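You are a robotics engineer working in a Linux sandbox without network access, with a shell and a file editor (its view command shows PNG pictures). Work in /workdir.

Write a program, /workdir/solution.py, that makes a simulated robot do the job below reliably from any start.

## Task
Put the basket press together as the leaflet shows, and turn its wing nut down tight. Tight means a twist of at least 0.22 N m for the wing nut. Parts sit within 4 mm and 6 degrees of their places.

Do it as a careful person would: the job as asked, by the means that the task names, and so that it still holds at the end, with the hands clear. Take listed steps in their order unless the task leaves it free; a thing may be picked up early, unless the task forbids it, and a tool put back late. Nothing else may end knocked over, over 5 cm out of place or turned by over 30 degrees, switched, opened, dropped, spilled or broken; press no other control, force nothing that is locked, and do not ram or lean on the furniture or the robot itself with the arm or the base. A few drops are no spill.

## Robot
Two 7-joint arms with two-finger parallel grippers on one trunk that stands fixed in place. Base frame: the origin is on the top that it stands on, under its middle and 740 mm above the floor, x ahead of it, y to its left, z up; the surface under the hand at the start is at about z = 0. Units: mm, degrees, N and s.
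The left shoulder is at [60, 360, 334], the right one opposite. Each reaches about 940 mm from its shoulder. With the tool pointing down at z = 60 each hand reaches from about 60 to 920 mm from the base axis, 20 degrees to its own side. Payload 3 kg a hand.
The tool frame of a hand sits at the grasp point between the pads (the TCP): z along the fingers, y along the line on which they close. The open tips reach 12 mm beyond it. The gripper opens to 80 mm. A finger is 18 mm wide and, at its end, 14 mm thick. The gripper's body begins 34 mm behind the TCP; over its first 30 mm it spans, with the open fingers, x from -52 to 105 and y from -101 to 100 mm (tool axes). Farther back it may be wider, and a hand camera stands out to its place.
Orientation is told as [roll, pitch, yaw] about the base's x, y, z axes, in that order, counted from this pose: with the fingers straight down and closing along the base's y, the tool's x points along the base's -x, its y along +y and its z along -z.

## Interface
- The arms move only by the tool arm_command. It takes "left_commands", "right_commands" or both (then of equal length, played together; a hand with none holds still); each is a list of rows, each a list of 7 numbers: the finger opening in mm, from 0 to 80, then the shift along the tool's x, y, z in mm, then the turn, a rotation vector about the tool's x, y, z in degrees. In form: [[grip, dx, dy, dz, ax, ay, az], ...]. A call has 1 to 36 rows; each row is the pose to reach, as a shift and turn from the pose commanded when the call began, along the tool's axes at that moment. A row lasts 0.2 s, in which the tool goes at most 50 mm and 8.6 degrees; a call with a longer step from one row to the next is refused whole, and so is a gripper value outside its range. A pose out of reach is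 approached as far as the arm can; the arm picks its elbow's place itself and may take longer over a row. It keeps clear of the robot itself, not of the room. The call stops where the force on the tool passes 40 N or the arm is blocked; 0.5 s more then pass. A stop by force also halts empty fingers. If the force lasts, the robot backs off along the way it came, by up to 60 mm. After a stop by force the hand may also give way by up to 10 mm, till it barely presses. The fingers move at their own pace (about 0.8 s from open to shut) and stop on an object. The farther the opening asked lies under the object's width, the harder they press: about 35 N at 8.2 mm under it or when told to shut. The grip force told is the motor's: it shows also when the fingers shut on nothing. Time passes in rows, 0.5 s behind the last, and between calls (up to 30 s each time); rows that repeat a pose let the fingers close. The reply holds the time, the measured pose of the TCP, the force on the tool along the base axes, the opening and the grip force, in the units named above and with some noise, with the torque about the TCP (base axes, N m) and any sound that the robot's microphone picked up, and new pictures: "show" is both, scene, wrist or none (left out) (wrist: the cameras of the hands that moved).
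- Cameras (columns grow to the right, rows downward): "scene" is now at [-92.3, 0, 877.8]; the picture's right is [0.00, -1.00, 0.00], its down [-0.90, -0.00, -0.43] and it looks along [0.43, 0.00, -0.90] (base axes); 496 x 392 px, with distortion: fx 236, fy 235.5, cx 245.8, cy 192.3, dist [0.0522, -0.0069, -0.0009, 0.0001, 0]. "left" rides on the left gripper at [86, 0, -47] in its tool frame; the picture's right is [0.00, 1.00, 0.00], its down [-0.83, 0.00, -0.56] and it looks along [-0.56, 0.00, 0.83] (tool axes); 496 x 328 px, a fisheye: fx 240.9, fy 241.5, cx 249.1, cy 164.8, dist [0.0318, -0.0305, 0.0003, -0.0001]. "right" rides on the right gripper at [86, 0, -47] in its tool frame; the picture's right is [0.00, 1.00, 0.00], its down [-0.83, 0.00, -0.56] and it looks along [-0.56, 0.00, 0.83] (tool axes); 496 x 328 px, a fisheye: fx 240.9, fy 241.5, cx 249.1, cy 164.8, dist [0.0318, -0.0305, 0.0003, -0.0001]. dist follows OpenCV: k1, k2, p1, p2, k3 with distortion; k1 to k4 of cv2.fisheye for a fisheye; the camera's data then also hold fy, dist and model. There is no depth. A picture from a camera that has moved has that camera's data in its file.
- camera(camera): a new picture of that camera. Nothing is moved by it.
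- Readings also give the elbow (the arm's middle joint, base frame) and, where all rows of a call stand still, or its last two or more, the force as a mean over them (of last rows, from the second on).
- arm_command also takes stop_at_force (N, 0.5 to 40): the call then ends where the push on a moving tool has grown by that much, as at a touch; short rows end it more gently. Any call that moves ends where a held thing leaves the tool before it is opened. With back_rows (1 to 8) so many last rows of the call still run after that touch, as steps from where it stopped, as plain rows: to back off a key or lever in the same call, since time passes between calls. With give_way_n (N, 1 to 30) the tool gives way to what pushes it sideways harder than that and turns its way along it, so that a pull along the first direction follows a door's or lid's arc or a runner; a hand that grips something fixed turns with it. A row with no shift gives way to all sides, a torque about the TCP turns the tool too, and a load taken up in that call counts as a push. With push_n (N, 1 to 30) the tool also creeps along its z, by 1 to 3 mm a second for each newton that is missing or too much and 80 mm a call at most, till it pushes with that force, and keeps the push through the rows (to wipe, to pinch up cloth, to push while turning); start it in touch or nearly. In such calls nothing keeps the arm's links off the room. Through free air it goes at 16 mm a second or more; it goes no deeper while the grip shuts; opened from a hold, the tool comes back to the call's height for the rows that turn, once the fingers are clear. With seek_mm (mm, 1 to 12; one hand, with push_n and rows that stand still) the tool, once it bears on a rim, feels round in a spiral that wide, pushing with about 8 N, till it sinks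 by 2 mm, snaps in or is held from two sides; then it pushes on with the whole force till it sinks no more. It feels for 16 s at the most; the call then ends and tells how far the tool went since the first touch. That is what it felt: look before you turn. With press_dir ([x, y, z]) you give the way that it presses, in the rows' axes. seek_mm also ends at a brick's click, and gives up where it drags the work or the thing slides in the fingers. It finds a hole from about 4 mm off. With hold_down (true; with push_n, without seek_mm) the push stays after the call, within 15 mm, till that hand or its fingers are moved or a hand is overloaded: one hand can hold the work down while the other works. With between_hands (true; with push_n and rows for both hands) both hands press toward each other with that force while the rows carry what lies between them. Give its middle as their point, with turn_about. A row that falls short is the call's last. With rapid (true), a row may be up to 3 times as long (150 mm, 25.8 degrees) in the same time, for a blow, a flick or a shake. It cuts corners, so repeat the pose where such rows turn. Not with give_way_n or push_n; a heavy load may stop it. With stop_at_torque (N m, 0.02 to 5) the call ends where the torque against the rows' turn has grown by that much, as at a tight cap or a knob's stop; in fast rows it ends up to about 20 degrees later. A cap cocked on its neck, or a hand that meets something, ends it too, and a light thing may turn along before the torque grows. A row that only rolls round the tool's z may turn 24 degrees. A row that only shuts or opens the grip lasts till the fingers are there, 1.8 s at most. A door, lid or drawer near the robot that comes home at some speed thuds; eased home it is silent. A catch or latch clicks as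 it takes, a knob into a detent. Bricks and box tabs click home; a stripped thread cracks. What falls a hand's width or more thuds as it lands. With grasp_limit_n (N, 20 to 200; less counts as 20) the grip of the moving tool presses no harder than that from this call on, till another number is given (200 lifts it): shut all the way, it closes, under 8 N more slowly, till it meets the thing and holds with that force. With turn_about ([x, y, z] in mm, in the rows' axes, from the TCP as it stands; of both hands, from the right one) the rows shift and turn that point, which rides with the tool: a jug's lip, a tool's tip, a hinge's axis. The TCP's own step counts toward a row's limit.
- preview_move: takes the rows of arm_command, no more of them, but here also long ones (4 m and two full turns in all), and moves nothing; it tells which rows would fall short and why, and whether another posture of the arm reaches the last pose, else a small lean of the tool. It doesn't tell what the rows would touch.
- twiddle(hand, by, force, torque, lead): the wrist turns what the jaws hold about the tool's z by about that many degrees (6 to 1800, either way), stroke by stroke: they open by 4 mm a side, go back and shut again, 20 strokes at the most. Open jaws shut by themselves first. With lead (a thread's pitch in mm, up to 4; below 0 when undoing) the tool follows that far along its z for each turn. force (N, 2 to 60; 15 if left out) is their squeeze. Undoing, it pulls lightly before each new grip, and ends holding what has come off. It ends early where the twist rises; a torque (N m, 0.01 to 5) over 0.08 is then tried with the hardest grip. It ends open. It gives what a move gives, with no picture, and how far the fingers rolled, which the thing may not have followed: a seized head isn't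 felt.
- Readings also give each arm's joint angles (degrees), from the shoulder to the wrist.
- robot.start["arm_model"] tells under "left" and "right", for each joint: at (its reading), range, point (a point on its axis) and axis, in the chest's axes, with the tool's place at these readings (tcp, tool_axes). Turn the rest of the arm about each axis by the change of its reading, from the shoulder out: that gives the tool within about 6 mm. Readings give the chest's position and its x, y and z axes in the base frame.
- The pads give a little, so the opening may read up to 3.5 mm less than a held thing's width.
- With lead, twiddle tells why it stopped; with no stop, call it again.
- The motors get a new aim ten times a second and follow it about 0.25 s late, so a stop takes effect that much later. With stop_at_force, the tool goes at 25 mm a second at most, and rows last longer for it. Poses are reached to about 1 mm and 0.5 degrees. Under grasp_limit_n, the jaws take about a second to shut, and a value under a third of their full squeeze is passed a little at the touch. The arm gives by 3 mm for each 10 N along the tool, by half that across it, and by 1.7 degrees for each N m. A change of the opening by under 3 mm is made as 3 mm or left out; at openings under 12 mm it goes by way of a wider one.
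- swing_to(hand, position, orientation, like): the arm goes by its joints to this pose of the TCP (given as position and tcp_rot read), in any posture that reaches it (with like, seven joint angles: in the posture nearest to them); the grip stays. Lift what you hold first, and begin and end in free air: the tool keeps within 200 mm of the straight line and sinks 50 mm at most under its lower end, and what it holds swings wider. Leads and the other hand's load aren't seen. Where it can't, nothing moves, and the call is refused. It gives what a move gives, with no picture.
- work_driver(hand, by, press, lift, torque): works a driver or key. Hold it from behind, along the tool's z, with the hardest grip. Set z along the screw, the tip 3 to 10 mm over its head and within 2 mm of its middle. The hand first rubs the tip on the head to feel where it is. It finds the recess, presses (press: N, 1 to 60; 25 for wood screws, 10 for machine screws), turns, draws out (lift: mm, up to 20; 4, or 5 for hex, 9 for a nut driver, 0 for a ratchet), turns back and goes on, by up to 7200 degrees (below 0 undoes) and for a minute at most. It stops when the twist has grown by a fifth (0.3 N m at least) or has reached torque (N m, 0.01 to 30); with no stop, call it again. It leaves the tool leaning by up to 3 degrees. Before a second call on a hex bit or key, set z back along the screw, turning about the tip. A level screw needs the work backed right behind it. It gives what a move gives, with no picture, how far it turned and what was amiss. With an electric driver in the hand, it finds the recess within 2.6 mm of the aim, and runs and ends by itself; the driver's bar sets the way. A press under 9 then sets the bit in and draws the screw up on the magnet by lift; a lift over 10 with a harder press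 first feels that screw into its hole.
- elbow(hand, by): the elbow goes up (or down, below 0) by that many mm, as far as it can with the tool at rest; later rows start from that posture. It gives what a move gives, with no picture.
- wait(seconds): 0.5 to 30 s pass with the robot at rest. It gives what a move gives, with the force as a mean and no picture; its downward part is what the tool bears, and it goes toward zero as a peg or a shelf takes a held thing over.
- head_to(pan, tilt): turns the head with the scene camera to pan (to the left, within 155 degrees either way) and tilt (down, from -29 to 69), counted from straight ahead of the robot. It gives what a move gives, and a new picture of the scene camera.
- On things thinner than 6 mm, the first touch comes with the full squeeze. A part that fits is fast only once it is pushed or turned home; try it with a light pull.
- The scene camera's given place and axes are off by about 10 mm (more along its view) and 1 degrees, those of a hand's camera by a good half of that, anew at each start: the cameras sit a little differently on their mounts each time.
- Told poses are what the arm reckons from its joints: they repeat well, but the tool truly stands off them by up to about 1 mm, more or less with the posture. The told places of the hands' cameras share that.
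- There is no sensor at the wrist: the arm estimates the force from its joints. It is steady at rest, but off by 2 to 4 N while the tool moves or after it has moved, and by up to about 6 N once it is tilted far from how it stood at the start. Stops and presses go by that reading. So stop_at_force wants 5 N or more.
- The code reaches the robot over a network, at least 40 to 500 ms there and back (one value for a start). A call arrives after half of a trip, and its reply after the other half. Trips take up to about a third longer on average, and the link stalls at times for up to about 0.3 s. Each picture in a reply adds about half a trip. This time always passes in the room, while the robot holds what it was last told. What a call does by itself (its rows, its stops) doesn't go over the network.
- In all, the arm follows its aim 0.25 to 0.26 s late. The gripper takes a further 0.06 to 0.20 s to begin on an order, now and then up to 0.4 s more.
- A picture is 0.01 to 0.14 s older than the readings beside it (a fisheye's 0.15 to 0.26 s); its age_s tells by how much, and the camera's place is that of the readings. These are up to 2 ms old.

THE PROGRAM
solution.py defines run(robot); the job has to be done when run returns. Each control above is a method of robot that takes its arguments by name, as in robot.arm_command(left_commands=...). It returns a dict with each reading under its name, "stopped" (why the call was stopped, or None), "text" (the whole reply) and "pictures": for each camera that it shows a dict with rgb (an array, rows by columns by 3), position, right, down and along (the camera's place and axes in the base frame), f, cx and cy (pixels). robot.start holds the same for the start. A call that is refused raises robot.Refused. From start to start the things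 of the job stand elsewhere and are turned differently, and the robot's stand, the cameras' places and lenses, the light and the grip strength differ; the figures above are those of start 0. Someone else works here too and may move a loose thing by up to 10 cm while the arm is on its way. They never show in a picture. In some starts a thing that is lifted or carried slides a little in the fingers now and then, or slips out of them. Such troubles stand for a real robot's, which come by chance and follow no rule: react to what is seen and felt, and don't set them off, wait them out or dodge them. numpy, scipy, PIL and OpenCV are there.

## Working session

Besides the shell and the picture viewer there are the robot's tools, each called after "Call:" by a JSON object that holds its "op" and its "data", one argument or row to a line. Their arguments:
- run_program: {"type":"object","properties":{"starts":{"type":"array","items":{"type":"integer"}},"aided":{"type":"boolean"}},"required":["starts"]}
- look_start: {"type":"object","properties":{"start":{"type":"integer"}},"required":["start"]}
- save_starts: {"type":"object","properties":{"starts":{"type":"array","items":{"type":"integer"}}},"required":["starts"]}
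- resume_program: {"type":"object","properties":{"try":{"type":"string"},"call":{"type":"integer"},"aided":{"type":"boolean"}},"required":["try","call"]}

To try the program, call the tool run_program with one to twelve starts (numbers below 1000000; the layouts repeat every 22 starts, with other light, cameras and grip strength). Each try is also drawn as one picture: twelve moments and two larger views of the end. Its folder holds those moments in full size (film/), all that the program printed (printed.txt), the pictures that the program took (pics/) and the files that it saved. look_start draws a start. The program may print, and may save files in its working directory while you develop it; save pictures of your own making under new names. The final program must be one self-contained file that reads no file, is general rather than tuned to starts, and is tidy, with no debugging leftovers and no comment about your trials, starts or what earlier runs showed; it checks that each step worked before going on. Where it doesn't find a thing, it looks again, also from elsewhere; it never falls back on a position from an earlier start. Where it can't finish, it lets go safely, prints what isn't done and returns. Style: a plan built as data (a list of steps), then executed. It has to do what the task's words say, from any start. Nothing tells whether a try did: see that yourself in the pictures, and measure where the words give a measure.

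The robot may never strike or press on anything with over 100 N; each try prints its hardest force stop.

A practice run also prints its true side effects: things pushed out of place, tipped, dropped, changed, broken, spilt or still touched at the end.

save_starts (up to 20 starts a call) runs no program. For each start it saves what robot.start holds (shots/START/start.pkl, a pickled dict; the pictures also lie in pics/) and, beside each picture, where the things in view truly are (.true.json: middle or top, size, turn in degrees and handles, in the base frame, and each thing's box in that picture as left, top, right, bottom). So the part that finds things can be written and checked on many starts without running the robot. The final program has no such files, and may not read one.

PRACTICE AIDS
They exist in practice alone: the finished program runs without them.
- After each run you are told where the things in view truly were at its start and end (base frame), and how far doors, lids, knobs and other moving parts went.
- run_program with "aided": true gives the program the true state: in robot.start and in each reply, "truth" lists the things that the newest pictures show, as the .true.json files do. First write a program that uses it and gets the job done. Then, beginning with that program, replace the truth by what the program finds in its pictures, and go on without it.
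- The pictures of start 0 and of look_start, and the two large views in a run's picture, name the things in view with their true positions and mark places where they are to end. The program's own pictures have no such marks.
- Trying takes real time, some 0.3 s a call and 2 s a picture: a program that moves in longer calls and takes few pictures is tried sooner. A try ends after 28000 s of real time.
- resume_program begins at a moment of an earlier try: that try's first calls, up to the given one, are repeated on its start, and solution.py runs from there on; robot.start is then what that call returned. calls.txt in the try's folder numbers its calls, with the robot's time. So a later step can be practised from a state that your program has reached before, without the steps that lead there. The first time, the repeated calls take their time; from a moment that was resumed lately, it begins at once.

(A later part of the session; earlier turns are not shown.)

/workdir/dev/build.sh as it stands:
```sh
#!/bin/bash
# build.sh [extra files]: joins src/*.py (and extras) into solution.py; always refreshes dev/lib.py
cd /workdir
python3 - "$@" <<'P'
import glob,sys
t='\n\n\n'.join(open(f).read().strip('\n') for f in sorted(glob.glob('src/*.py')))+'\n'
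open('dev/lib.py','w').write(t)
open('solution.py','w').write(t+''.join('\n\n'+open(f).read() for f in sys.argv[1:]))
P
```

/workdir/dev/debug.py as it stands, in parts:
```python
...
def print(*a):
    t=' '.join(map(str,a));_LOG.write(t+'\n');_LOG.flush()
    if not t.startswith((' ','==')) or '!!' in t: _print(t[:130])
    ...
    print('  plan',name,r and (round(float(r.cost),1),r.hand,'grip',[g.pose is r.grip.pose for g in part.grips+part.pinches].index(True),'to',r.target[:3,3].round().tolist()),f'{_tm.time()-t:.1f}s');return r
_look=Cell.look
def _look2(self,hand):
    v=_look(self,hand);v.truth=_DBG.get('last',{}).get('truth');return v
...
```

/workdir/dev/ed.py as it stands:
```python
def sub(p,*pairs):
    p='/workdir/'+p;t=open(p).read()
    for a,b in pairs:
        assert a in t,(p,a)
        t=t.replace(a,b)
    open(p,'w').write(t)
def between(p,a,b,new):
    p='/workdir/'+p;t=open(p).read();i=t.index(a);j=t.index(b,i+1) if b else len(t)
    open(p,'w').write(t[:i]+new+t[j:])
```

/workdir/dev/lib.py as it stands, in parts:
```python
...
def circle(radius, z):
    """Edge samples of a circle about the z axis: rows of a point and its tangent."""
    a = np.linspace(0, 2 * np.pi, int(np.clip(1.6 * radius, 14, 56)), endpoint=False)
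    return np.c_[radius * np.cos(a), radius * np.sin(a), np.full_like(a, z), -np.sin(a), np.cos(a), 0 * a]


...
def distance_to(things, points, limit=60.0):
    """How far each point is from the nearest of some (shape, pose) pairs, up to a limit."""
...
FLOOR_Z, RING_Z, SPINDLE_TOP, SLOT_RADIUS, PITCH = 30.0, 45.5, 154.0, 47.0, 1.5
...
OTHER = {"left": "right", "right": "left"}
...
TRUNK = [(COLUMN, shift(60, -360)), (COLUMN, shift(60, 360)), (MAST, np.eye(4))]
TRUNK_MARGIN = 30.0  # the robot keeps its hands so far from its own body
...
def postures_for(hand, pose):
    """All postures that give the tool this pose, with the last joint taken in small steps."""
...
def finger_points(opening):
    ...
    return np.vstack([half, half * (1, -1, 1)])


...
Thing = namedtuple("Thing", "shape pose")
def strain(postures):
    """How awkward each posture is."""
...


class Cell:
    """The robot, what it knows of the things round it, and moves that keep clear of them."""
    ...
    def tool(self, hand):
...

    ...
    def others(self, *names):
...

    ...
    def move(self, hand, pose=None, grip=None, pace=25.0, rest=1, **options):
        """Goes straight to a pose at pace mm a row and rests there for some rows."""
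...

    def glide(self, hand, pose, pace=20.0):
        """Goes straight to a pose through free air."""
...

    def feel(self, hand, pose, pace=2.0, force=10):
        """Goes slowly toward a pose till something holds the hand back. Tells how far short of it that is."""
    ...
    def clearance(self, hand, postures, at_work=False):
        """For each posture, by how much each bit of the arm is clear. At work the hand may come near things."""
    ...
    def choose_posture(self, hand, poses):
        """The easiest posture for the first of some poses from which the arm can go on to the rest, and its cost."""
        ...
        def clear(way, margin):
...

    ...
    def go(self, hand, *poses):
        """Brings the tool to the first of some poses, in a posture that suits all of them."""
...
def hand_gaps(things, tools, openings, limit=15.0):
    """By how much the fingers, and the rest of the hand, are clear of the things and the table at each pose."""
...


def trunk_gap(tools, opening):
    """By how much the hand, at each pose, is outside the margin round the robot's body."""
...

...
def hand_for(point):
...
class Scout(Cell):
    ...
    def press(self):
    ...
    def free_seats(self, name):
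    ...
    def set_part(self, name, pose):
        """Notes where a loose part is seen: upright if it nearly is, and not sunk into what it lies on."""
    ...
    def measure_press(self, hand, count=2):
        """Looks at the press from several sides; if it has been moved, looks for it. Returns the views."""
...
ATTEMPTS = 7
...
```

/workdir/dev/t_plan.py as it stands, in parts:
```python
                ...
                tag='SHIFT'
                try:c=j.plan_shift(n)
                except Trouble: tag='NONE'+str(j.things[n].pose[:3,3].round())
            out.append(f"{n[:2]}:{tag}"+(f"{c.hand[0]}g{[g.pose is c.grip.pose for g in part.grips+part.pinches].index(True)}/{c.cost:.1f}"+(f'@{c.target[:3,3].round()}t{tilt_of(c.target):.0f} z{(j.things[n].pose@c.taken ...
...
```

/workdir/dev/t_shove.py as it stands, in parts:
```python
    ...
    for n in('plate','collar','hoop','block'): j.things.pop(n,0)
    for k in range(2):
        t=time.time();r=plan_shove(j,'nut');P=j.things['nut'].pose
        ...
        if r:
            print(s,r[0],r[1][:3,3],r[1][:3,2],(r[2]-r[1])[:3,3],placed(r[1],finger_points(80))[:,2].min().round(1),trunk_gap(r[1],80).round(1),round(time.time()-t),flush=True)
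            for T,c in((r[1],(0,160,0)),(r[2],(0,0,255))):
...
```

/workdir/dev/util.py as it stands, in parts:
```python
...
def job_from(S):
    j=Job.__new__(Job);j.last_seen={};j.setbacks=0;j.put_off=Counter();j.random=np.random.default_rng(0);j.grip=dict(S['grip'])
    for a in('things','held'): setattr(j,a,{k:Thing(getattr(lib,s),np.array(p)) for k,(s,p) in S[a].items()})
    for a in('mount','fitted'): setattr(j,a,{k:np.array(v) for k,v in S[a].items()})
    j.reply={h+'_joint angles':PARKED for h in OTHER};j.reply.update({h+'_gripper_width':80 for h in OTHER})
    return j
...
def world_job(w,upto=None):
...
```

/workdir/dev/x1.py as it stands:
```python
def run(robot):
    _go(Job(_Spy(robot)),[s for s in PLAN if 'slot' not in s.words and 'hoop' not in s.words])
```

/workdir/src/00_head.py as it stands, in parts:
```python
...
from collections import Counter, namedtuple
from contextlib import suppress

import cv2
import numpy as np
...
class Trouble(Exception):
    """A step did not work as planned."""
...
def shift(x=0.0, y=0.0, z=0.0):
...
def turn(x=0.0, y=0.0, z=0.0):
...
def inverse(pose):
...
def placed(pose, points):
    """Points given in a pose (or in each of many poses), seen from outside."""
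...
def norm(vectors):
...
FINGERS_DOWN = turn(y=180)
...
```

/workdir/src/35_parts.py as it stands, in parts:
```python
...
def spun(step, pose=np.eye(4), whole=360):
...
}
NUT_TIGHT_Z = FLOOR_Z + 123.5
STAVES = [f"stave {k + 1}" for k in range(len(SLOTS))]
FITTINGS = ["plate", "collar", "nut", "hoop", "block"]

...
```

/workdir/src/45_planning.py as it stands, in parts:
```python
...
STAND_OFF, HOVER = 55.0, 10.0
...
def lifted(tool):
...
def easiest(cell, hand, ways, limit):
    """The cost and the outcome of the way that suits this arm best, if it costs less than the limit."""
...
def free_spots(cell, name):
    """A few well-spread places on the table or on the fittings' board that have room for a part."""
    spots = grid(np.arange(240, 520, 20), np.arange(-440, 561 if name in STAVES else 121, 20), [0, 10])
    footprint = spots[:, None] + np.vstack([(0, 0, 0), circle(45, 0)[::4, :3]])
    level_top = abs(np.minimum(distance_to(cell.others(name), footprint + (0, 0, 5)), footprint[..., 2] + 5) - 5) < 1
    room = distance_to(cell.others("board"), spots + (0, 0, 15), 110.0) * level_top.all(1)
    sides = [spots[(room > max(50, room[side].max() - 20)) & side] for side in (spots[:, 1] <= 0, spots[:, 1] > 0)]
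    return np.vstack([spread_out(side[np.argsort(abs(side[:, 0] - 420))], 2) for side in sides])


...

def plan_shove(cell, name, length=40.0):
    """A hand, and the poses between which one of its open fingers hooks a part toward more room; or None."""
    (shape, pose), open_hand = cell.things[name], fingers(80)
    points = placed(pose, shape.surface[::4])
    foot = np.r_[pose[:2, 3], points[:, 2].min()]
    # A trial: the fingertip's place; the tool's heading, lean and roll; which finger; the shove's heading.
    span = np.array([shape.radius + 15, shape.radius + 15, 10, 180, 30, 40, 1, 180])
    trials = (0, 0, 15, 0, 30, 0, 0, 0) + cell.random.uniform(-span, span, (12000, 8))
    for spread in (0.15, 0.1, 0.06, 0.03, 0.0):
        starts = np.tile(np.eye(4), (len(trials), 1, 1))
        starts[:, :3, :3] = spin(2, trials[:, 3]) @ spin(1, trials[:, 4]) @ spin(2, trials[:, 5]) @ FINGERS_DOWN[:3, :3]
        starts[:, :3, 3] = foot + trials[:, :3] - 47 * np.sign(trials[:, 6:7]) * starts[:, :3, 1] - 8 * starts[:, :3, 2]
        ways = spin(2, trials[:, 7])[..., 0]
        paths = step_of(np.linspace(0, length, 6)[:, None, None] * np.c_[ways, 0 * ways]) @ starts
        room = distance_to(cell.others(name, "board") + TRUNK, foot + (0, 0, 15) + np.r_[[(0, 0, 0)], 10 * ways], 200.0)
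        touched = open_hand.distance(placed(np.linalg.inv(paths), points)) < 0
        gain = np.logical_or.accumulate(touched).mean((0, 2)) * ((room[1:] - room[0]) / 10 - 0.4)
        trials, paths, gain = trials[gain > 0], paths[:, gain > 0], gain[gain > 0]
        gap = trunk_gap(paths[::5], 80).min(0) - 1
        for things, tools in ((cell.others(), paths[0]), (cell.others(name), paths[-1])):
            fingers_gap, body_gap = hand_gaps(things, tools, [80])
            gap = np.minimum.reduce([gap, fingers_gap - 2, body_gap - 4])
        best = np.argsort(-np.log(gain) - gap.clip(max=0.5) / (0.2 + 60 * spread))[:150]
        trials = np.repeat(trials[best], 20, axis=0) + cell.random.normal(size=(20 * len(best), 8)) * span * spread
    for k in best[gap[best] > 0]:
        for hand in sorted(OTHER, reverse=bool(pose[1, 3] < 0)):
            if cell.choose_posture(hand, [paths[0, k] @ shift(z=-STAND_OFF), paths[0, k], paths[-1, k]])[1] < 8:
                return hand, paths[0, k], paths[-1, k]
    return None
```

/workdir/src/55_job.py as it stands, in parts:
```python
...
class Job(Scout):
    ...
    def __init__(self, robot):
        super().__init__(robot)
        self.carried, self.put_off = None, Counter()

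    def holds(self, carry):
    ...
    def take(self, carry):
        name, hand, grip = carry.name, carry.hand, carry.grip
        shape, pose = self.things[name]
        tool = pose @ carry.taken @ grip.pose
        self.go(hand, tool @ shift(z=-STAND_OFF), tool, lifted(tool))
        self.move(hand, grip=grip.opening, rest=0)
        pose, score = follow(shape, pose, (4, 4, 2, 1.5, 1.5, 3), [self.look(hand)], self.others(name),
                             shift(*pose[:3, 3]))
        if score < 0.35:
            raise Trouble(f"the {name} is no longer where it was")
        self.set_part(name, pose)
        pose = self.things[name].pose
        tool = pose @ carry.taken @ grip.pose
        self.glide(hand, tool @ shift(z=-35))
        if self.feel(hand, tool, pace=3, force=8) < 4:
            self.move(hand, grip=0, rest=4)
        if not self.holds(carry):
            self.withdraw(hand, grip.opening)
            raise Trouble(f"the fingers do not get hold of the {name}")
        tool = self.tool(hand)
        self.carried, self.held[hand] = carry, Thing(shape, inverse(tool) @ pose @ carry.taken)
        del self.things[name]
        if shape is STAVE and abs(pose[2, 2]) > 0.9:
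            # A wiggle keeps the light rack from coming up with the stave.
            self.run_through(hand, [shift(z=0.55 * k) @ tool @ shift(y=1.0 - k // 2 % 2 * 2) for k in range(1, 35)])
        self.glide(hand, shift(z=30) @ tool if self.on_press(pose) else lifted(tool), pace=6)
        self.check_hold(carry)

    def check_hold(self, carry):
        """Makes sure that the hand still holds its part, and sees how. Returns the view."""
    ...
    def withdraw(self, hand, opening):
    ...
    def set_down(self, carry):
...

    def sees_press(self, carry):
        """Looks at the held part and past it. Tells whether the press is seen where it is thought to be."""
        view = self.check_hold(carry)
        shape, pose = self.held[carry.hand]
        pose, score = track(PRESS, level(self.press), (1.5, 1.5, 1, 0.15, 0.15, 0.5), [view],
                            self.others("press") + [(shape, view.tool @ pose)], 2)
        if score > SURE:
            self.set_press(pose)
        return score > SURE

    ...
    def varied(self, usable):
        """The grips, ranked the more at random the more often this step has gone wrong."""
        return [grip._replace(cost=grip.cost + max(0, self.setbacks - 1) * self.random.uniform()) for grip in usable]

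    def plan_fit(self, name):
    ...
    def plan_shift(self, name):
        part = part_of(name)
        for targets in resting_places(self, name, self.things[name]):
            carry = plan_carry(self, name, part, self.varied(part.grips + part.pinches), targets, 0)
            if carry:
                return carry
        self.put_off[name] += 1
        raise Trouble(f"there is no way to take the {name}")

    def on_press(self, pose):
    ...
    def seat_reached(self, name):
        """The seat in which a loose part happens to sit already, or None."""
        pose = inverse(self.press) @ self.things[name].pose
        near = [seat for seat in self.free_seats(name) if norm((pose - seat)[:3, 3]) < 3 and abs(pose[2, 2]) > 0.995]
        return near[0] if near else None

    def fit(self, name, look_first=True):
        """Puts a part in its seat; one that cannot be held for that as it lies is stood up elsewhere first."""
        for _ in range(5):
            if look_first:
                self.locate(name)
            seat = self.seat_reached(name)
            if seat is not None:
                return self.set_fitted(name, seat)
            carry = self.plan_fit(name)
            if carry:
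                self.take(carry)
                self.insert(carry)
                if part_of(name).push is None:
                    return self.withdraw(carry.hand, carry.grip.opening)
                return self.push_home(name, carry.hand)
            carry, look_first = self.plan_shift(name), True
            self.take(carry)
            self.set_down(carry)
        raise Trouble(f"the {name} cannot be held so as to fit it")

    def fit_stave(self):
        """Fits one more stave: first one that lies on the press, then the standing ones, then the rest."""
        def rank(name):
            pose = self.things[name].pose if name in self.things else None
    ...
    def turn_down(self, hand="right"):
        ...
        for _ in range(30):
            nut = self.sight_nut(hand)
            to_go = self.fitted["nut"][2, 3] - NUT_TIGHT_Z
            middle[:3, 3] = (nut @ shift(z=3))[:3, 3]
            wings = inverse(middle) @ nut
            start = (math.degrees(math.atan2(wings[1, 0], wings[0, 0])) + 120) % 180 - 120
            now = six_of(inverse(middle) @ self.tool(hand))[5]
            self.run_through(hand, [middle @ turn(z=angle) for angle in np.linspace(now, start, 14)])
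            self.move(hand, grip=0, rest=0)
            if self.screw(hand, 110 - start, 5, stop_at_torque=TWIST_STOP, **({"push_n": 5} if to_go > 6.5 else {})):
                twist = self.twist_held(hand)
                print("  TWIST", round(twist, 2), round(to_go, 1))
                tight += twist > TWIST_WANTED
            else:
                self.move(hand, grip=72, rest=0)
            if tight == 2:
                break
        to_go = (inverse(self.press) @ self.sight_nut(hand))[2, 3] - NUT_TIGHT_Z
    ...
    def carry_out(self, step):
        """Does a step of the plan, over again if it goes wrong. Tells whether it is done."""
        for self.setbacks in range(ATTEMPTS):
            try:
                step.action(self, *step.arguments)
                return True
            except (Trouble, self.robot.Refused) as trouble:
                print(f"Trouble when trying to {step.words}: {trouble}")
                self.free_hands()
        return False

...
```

View /tmp/m1.png

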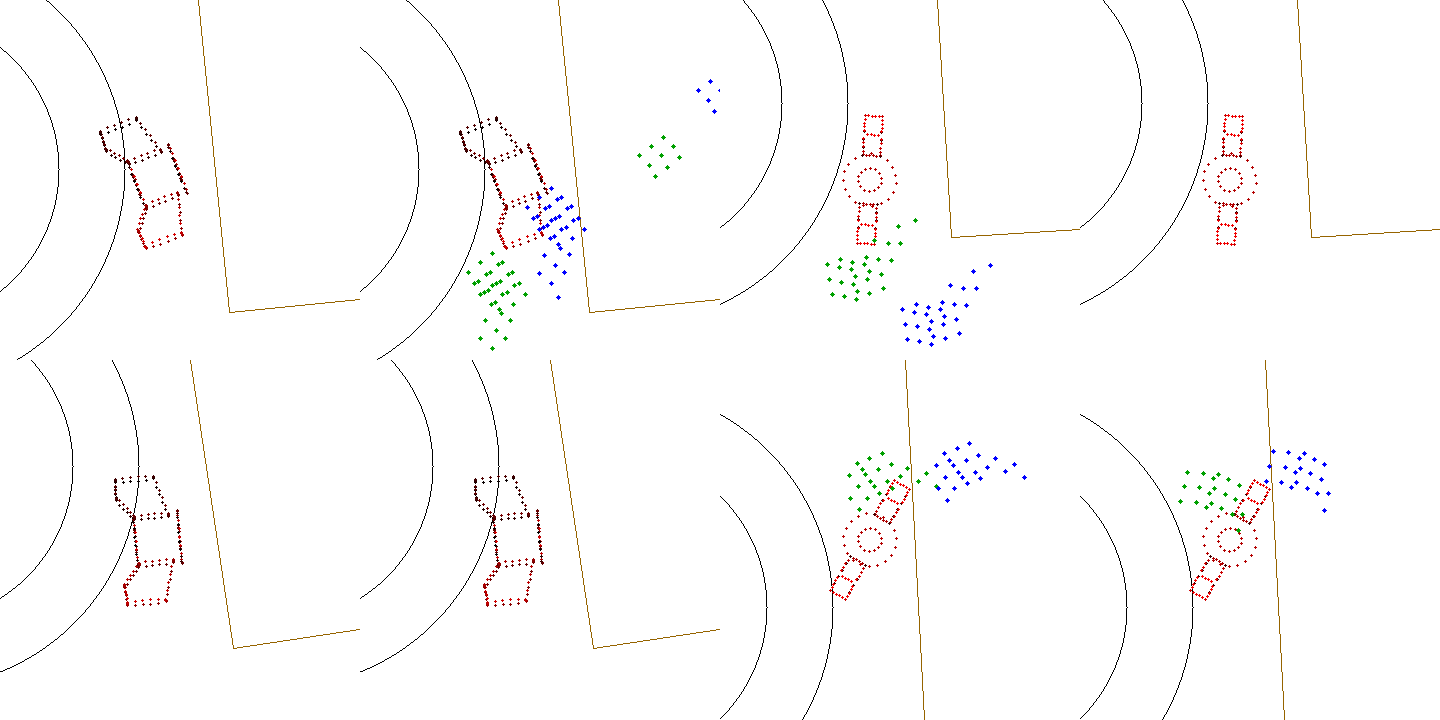

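```bash
cd /workdir; export PYTHONPATH=$PYTHONPATH:/workdir/dev OMP_NUM_THREADS=1
cp src/45_planning.py dev/old_45_with_shove.txt
python3 - <<'P'
from ed import *
between('src/45_planning.py','def plan_shove',None,'''def way_out(cell, name):
    """The straight, level way along which a part can slide to the most room."""
    shape, pose = cell.things[name]
    ways = np.vstack([circle(length, 0)[:, :3] for length in (20, 45, 70)])
    swept = placed(pose, shape.core) + (np.linspace(0.2, 1, 5)[:, None, None] * ways + (0, 0, 2))[:, :, None]
    free = distance_to(cell.others(name) + TRUNK, swept).min((0, 2)) > 1
    ends = pose[:3, 3] + ways
    room = np.minimum(distance_to(cell.others(name, "board"), ends, 200.0),
                      distance_to(TRUNK, ends, 200.0) - TRUNK_MARGIN)
    return ways[np.argmax(free * room)]


def plan_drag(cell, name):
    """A hand, and the poses between which an edge of its shut fingertips drags a part into the open; or None."""
    shape, pose = cell.things[name]
    way, top = shift(*way_out(cell, name)), placed(pose, shape.surface)[:, 2].max()
    core = placed(pose, shape.core)[:, :2]
    spots = [pose[:2, 3], *core[np.argsort(norm(core - pose[:2, 3]))[2:24:2]]] if top < 55 else []
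    for spot in spots:
        tools = np.array([shift(*spot, top) @ turned @ FINGERS_DOWN @ shift(9 * np.sign(lean), 0, -12)
                          for lean in (-25, 10, 25, 40, 50, 60) for turned in spun(15, turn(y=lean))])
        paths = np.stack([shift(z=25) @ tools, tools, way @ tools], axis=1)
        gaps = np.minimum.reduce([*hand_gaps(cell.others(name), paths, [0]), trunk_gap(paths, 0) + 3]).min(1)
        ways = [(3 * math.exp(-gap / 6), list(path), path[1:]) for path, gap in zip(paths, gaps) if gap > 4]
        for hand in sorted(OTHER, reverse=bool(pose[1, 3] < 0)):
            path = easiest(cell, hand, ways, 15)[1]
            if path is not None:
                return hand, *path
    return None
''')
sub('src/45_planning.py',("""    sides = [spots[(room > max(50, room[side].max() - 20)) & side] for side in (spots[:, 1] <= 0, spots[:, 1] > 0)]
""","""    sides = [spots[(room > max(50, room[side].max() - 20)) & side] for side in (spots[:, 1] <= 0, spots[:, 1] > 0)]
"""))
sub('src/55_job.py',
("""        self.carried, self.put_off = None, Counter()
""","""        self.carried, self.put_off, self.misses = None, Counter(), []
"""),
("""        self.go(hand, tool @ shift(z=-STAND_OFF), tool, lifted(tool))
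        self.move(hand, grip=grip.opening, rest=0)
""","""        self.move(hand, grip=grip.opening, rest=0)
        self.go(hand, tool @ shift(z=-STAND_OFF), tool, lifted(tool))
"""),
("""        if not self.holds(carry):
            self.withdraw(hand, grip.opening)
            raise""","""        if not self.holds(carry):
            self.misses.append(carry)
            self.withdraw(hand, grip.opening)
            raise"""),
("""        self.carried, self.held[hand] = carry, Thing(shape, inverse(tool) @ pose @ carry.taken)
        del self.things[name]
""",""),
("""        self.glide(hand, shift(z=30) @ tool if self.on_press(pose) else lifted(tool), pace=6)
        self.check_hold(carry)
""","""        if self.feel(hand, shift(z=30) @ tool if self.on_press(pose) else lifted(tool), pace=5, force=14) > 8:
            self.withdraw(hand, grip.opening)
            raise Trouble(f"the {name} is stuck")
        self.carried, self.held[hand] = carry, Thing(shape, inverse(tool) @ pose @ carry.taken)
        del self.things[name]
        self.check_hold(carry)
"""),
("""    def sees_press(self, carry):""","""    def drag(self, name):
        \"\"\"Slides a part that the fingers cannot get round into the open. Tells whether there is a way to.\"\"\"
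        plan = plan_drag(self, name)
        if plan is None:
            return False
        (hand, start, end), (shape, pose) = plan, self.things[name]
        way = end @ inverse(start)
        self.move(hand, grip=0, rest=0)
        self.go(hand, shift(z=25) @ start, start, end)
        self.feel(hand, shift(z=-12) @ start, force=6)
        self.move(hand, way @ self.tool(hand), pace=3, push_n=7, press_dir=(-start[2, :3]).tolist())
        self.glide(hand, shift(z=35) @ self.tool(hand), pace=6)
        self.things[name] = Thing(shape, way @ pose)
        self.misses.clear()
        return True

    def sees_press(self, carry):"""),
("""        \"\"\"The grips, ranked the more at random the more often this step has gone wrong.\"\"\"
        return [grip._replace(cost=grip.cost + max(0, self.setbacks - 1) * self.random.uniform()) for grip in usable]
""","""        \"\"\"The grips, with those that have missed ranked lower.\"\"\"
        return [grip._replace(cost=grip.cost + 3 * sum(miss.grip.pose is grip.pose for miss in self.misses))
                for grip in usable]
"""),
("""        self.put_off[name] += 1
        raise Trouble(f"there is no way to take the {name}")
""","""        return None
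"""),
("""        pose = inverse(self.press) @ self.things[name].pose
        near = [seat for seat in self.free_seats(name) if norm((pose - seat)[:3, 3]) < 3 and abs(pose[2, 2]) > 0.995]
        return near[0] if near else None
""","""        if not self.on_press(self.things[name].pose):
            return None
        self.measure_press(hand_for(self.press[:3, 3]))
        pose = inverse(self.press) @ self.things[name].pose
        seat = min(ON_THREAD if name == "nut" else self.free_seats(name), key=lambda seat: norm((pose - seat)[:3, 3]))
        return seat if norm((pose - seat)[:3, 3]) < 3 and abs(pose[2, 2]) > 0.995 else None
"""),
("""            carry = self.plan_fit(name)
            if carry:""","""            if len(self.misses) > 1 and self.drag(name):
                continue
            carry = self.plan_fit(name)
            if carry:"""),
("""            carry, look_first = self.plan_shift(name), True
            self.take(carry)
            self.set_down(carry)
""","""            carry, look_first = self.plan_shift(name), True
            if carry:
                self.take(carry)
                self.set_down(carry)
            elif not self.drag(name):
                self.put_off[name] += 1
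                raise Trouble(f"there is no way to take the {name}")
"""),
("""        for self.setbacks in range(ATTEMPTS):
""","""        self.misses.clear()
        for self.setbacks in range(ATTEMPTS):
"""),
("""            self.move(hand, grip=0, rest=0)
            if self.screw""","""            self.move(hand, middle @ turn(z=start), grip=0, rest=4)
            if self.screw"""),
)
sub('src/35_parts.py',("NUT_TIGHT_Z = FLOOR_Z + 123.5\n","NUT_TIGHT_Z = FLOOR_Z + 123.5\nON_THREAD = [shift(z=NUT_TIGHT_Z + rise) for rise in range(10)]\n"))
sub('dev/debug.py',("j.put_off=Counter();","j.put_off=Counter();j.misses=[];"),("_look=Cell.look\n","""_plan_drag=plan_drag
def plan_drag(cell,name):
    t=_tm.time();r=_plan_drag(cell,name);print('  drag',name,r and (r[0],r[1][:3,3].round().tolist(),r[1][:3,2].round(2).tolist(),(r[2]-r[1])[:3,3].round().tolist()),f'{_tm.time()-t:.1f}s');return r
_look=Cell.look
"""))
sub('dev/util.py',("j.put_off=Counter();","j.put_off=Counter();j.misses=[];"))
sub('dev/t_shove.py',("plan_shove","plan_drag"),("finger_points(80)","finger_points(0)"),("r[1],80","r[1],0"),("range(2)","range(1)"),("p[2]<30","p[2]<45"))
sub('dev/t_plan.py',("""                try:c=j.plan_shift(n)
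                except Trouble: tag""","""                c=j.plan_shift(n)
                if not c: tag"""))
P
dev/build.sh dev/debug.py dev/x1.py; cd dev; (python3 t_shove.py 14,17,0,7 /tmp/a1.png & python3 t_shove.py 16,9,18,3 /tmp/a2.png; wait); python3 -c "
import cv2,numpy as np
a=cv2.imread('/tmp/a1.png');b=cv2.imread('/tmp/a2.png');cv2.imwrite('/tmp/m1.png',np.vstack([a,b]))"; (python3 t_plan.py 0,1,2,3,7,9 nut & python3 t_plan.py 14,15,16,17,18 nut; wait)
```

```text
14 right [ 178.25 -364.66   38.41] [-0.87  0.   -0.5 ] [ 23.12 -66.07   0.  ] 24.6 2.4 0
17 right [ 186.19 -391.6    40.79] [-0.87  0.   -0.5 ] [ 43.64 -54.73   0.  ] 27.0 11.7 1
0 right [ 188.32 -391.48   50.79] [-0.87  0.   -0.5 ] [ 68.24 -15.58   0.  ] 37.0 13.8 0
16 None 2
9 right [ 183.51 -327.77   40.79] [-0.84 -0.22 -0.5 ] [ 0. 70.  0.] 27.0 11.8 0
7 right [ 184.15 -437.45   55.16] [-0.75  0.43 -0.5 ] [  7.84 -69.56   0.  ] 41.4 30.0 1
18 right [ 181.15 -316.85   50.79] [-0.84 -0.22 -0.5 ] [66.07 23.12  0.  ] 37.0 12.4 0
3 right [ 169.95 -497.7    41.61] [-0.66  0.38 -0.64] [-14.86 -42.47   0.  ] 27.0 30.0 1
0 nu:rg22/6.9
1 nu:rg16/4.7
2 nu:rg16/4.7
14 nu:NONE[ 172. -365.   12.]
3 nu:rg2/13.3
15 nu:rg16/4.9
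16 nu:NONE[ 166. -394.   12.]
17 nu:NONE[ 171. -395.   13.](4s)
18 nu:rg22/8.2
7 nu:SHIFTrg143/13.5@[ 420. -440.   27.]t20 z[-0.39 -0.15 -0.91](13s)
9 nu:SHIFTrg620/8.0@[ 420. -360.   24.]t0 z[-0.32 -0.55 -0.77]
```

View /tmp/m1.png

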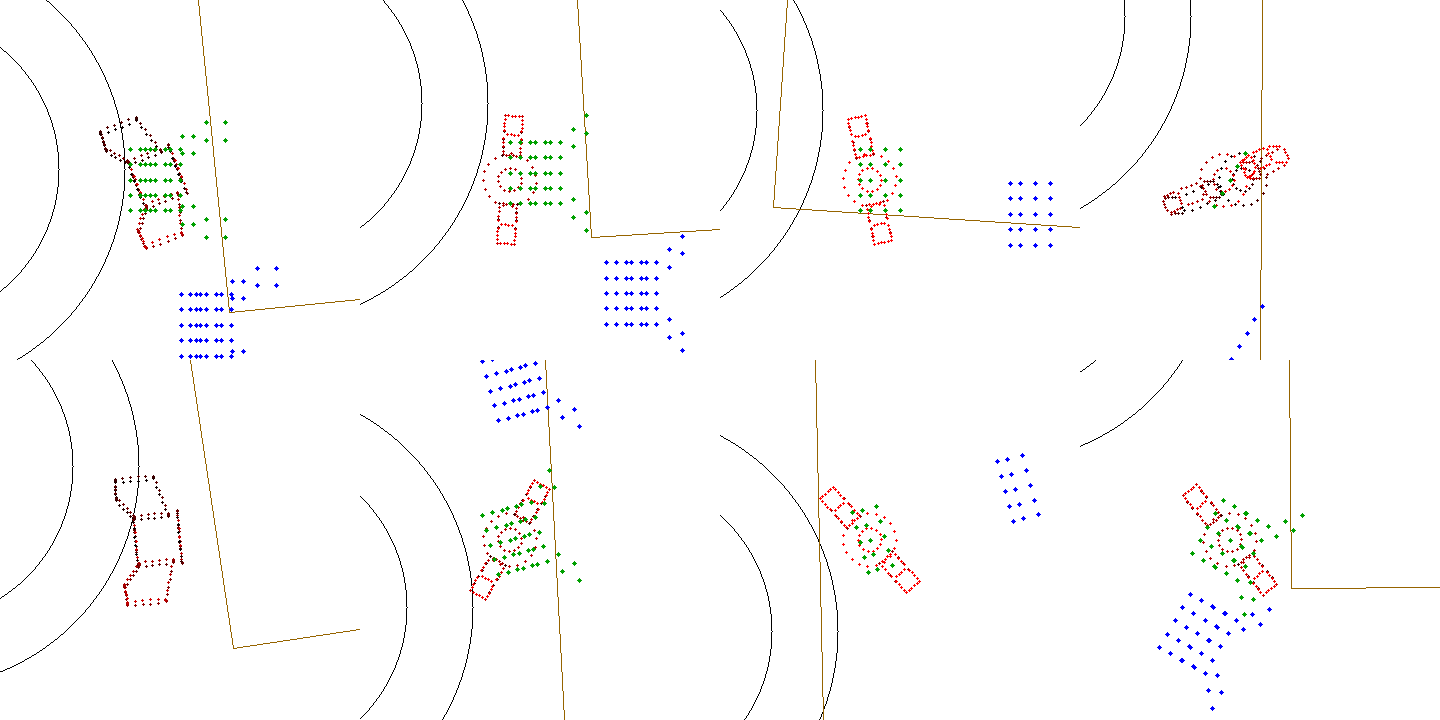

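```bash
cd /workdir; export PYTHONPATH=$PYTHONPATH:/workdir/dev OMP_NUM_THREADS=1
python3 - <<'P'
from ed import *
between('src/45_planning.py','def way_out',None,'''def ways_out(cell, name):
    """A few straight, level ways along which a part can slide, those that lead to the most room first."""
    shape, pose = cell.things[name]
    ways = np.vstack([circle(length, 0)[:, :3] for length in (20, 45, 70)])
    swept = placed(pose, shape.core) + (np.linspace(0.2, 1, 5)[:, None, None] * ways + (0, 0, 2))[:, :, None]
    ways = ways[distance_to(cell.others(name) + TRUNK, swept).min((0, 2)) > 1]
    ends = pose[:3, 3] + np.vstack([(0, 0, 0), ways])
    room = np.minimum(distance_to(cell.others(name, "board"), ends, 200.0),
                      distance_to(TRUNK, ends, 200.0) - TRUNK_MARGIN)
    gain = room[1:] - room[0]
    while gain.max(initial=0) > 5:
        yield shift(*ways[gain.argmax()])
        gain[norm(ways - ways[gain.argmax()]) < 24] = 0


def plan_drag(cell, name):
    """A hand, and the poses between which an edge of its shut fingertips drags a low part into the open; or None."""
    shape, pose = cell.things[name]
    core, top = placed(pose, shape.core)[:, :2], placed(pose, shape.surface)[:, 2].max()
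    spots = [pose[:2, 3], *core[np.argsort(norm(core - pose[:2, 3]))[2:24:2]]] if top < 55 else []
    for spot, way in product(spots, ways_out(cell, name)):
        tools = np.array([shift(*spot, top) @ turned @ FINGERS_DOWN @ shift(9 * np.sign(lean), 0, -12)
                          for lean in (-25, 10, 25, 40, 50, 60) for turned in spun(15, turn(y=lean))])
        paths = np.stack([shift(z=25) @ tools, tools, way @ tools], axis=1)
        gaps = np.minimum.reduce([*hand_gaps(cell.others(name), paths, [0]), trunk_gap(paths, 0) + 3]).min(1)
        roomy = [(3 * math.exp(-gap / 6), list(path), path[1:]) for path, gap in zip(paths, gaps) if gap > 4]
        for hand in sorted(OTHER, reverse=bool(pose[1, 3] < 0)):
            path = easiest(cell, hand, roomy, 15)[1]
            if path is not None:
                return hand, *path
    return None
''')
sub('src/00_head.py',("from contextlib import suppress\n","from contextlib import suppress\nfrom itertools import product\n"))
P
dev/build.sh dev/debug.py dev/x1.py; cd dev; (python3 t_shove.py 14,17,0,7 /tmp/a1.png & python3 t_shove.py 16,9,18,3 /tmp/a2.png; wait)
```

```text
14 right [ 178.25 -364.66   38.41] [-0.87  0.   -0.5 ] [ 23.12 -66.07   0.  ] 24.6 2.4 0
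17 right [ 176.94 -394.75   40.79] [-0.87  0.   -0.5 ] [18.48 -7.65  0.  ] 27.0 3.1 1
0 right [ 188.32 -391.48   50.79] [-0.87  0.   -0.5 ] [ 68.24 -15.58   0.  ] 37.0 13.8 1
7 right [ 184.15 -437.45   55.16] [-0.75  0.43 -0.5 ] [  7.84 -69.56   0.  ] 41.4 30.0 1
16 None 16
9 right [ 183.51 -327.77   40.79] [-0.84 -0.22 -0.5 ] [ 0. 70.  0.] 27.0 11.8 0
18 right [ 181.15 -316.85   50.79] [-0.84 -0.22 -0.5 ] [66.07 23.12  0.  ] 37.0 12.4 0
3 right [ 169.95 -497.7    41.61] [-0.66  0.38 -0.64] [-14.86 -42.47   0.  ] 27.0 30.0 1
```

```bash
cd /workdir/dev; export PYTHONPATH=$PYTHONPATH:/workdir/dev OMP_NUM_THREADS=1
cat > t_16.py <<'P'
from util import *
W=pickle.load(open('/workdir/dev/worlds.pkl','rb'))
j=world_job(W[16]);j.set_part('nut',j.things['nut'].pose)
for n in('plate','collar','hoop','block'): j.things.pop(n,0)
print({k:t.pose[:3,3].round().tolist() for k,t in j.things.items() if 'stave' not in k})
print([w[:3,3].round().tolist() for w in ways_out(j,'nut')])
P=j.things['nut'].pose
for dx in (0,4,8):
  for lean in (40,50,60,70):
    for hd in range(-60,61,15):
        T=shift(P[0,3]+dx,P[1,3],24)@turn(z=hd)@turn(y=lean)@FINGERS_DOWN@shift(9,0,-12)
        q=postures_for('right',T)
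        if not len(q) or trunk_gap(T,0)<-2: continue
        c=j.clearance('right',q,True);k=c.min(1).argmax()
        print(dx,lean,hd,'trunk',trunk_gap(T,0).round(1),'gaps',np.round(hand_gaps(j.others('nut'),T,[0]),1),'arm',c[k].min().round(1),c[k].argmin(),strain(q)[k].round(1),np.round(j.choose_posture('right',[T])[1],1))
P
python3 t_16.py
```

```text
{'press': [261.0, -3.0, 0.0], 'leaflet': [610.0, -10.0, 0.0], 'glass': [310.0, -585.0, -2.0], 'holder': [226.0, -545.0, 1.0], 'nut': [166.0, -394.0, 12.0], 'board': [330.0, -303.0, 0.0], 'beyond': [388.0, -699.0, -160.0]}
[[30.0, -63.0, 0.0], [-0.0, -70.0, 0.0], [20.0, -41.0, 0.0], [18.0, -8.0, 0.0], [-5.0, -45.0, 0.0], [-30.0, -63.0, 0.0], [8.0, 70.0, 0.0], [11.0, 17.0, 0.0], [10.0, 44.0, 0.0]]
0 60 -30 trunk -0.9 gaps [15.   3.8] arm 20.0 41 7.1 inf
0 60 -15 trunk 1.1 gaps [15.   3.8] arm 20.0 41 4.8 0.9
0 70 -45 trunk -1.3 gaps [15.  -2.1] arm -27.1 14 0.7 inf
0 70 -30 trunk 1.9 gaps [15.  -2.1] arm 16.1 14 8.9 1.2
0 70 -15 trunk 4.0 gaps [15.  -2.1] arm 16.4 15 8.1 1.1
0 70 0 trunk 0.8 gaps [15.  -2.1] arm 16.4 15 8.3 1.0
4 60 -45 trunk -0.2 gaps [15.   3.8] arm 7.4 13 1.4 inf
4 60 -30 trunk 2.7 gaps [15.   3.8] arm 20.0 41 7.3 0.9
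4 60 -15 trunk 5.0 gaps [15.   3.8] arm 20.0 41 5.2 0.9
4 60 0 trunk 1.9 gaps [15.   3.8] arm 20.0 41 3.7 0.9
4 60 15 trunk -0.8 gaps [15.   3.8] arm 20.0 41 2.9 inf
4 70 -60 trunk 0.1 gaps [14.  -0.4] arm -27.6 14 0.8 inf
4 70 -45 trunk 2.4 gaps [15.  -2.1] arm -26.4 14 1.0 inf
4 70 -30 trunk 5.6 gaps [15.  -2.1] arm 16.4 15 9.0 1.1
4 70 -15 trunk 7.8 gaps [15.  -2.1] arm 16.4 15 8.1 1.1
4 70 0 trunk 4.7 gaps [15.  -2.1] arm 16.4 15 9.2 1.0
4 70 15 trunk 1.8 gaps [15.  -2.1] arm 16.4 15 6.9 1.1
4 70 30 trunk -0.3 gaps [15.  -2.1] arm 16.4 15 7.7 inf
8 60 -60 trunk 1.8 gaps [14.   4.2] arm 2.0 15 6.6 3.2
8 60 -45 trunk 3.6 gaps [14.   3.8] arm 6.7 13 1.6 2.1
8 60 -30 trunk 6.4 gaps [14.   3.8] arm 20.0 41 7.4 0.9
8 60 -15 trunk 8.9 gaps [15.   3.8] arm 20.0 41 5.2 0.8
8 60 0 trunk 5.8 gaps [15.   3.8] arm 20.0 41 3.7 0.8
8 60 15 trunk 3.1 gaps [15.   3.8] arm 20.0 41 2.9 0.9
8 60 30 trunk 1.6 gaps [15.   3.8] arm 20.0 41 2.5 1.0
8 70 -60 trunk 3.9 gaps [14.  -0.4] arm -29.8 13 2.5 inf
8 70 -45 trunk 6.2 gaps [14.  -2.1] arm -25.5 14 11.0 inf
8 70 -30 trunk 9.2 gaps [14.  -2.1] arm 16.4 15 8.7 1.1
8 70 -15 trunk 11.7 gaps [15.  -2.1] arm 16.4 15 6.7 1.1
8 70 0 trunk 8.6 gaps [15.  -2.1] arm 16.4 15 8.3 1.0
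8 70 15 trunk 5.7 gaps [15.  -2.1] arm 16.4 15 7.0 1.1
8 70 30 trunk 3.6 gaps [15.  -2.1] arm 16.4 15 9.5 1.2
```

```bash
cd /workdir; export PYTHONPATH=$PYTHONPATH:/workdir/dev OMP_NUM_THREADS=1
sed -i 's/for lean in (-25, 10, 25, 40, 50, 60) for turned/for lean in (-25, 15, 35, 48, 56, 62) for turned/' src/45_planning.py
dev/build.sh dev/debug.py dev/x1.py; cd dev; (python3 t_shove.py 14,17 /tmp/a1.png & python3 t_shove.py 16,9 /tmp/a2.png; wait); python3 -m pyflakes lib.py 2>&1 | head
```

```text
14 right [ 177.27 -364.66   38.79] [-0.83  0.   -0.56] [ 23.12 -66.07   0.  ] 24.6 1.3 0
17 right [ 175.3  -397.21   41.17] [-0.72  0.41 -0.56] [  5.04 -44.72   0.  ] 27.0 3.1 1
16 right [ 175.65 -394.11   38.32] [-0.83  0.   -0.56] [18.48 -7.65  0.  ] 24.1 1.7 2
9 right [ 182.57 -328.02   41.17] [-0.8  -0.21 -0.56] [ 0. 70.  0.] 27.0 10.7 0
python3.13: No module named pyflakes
```

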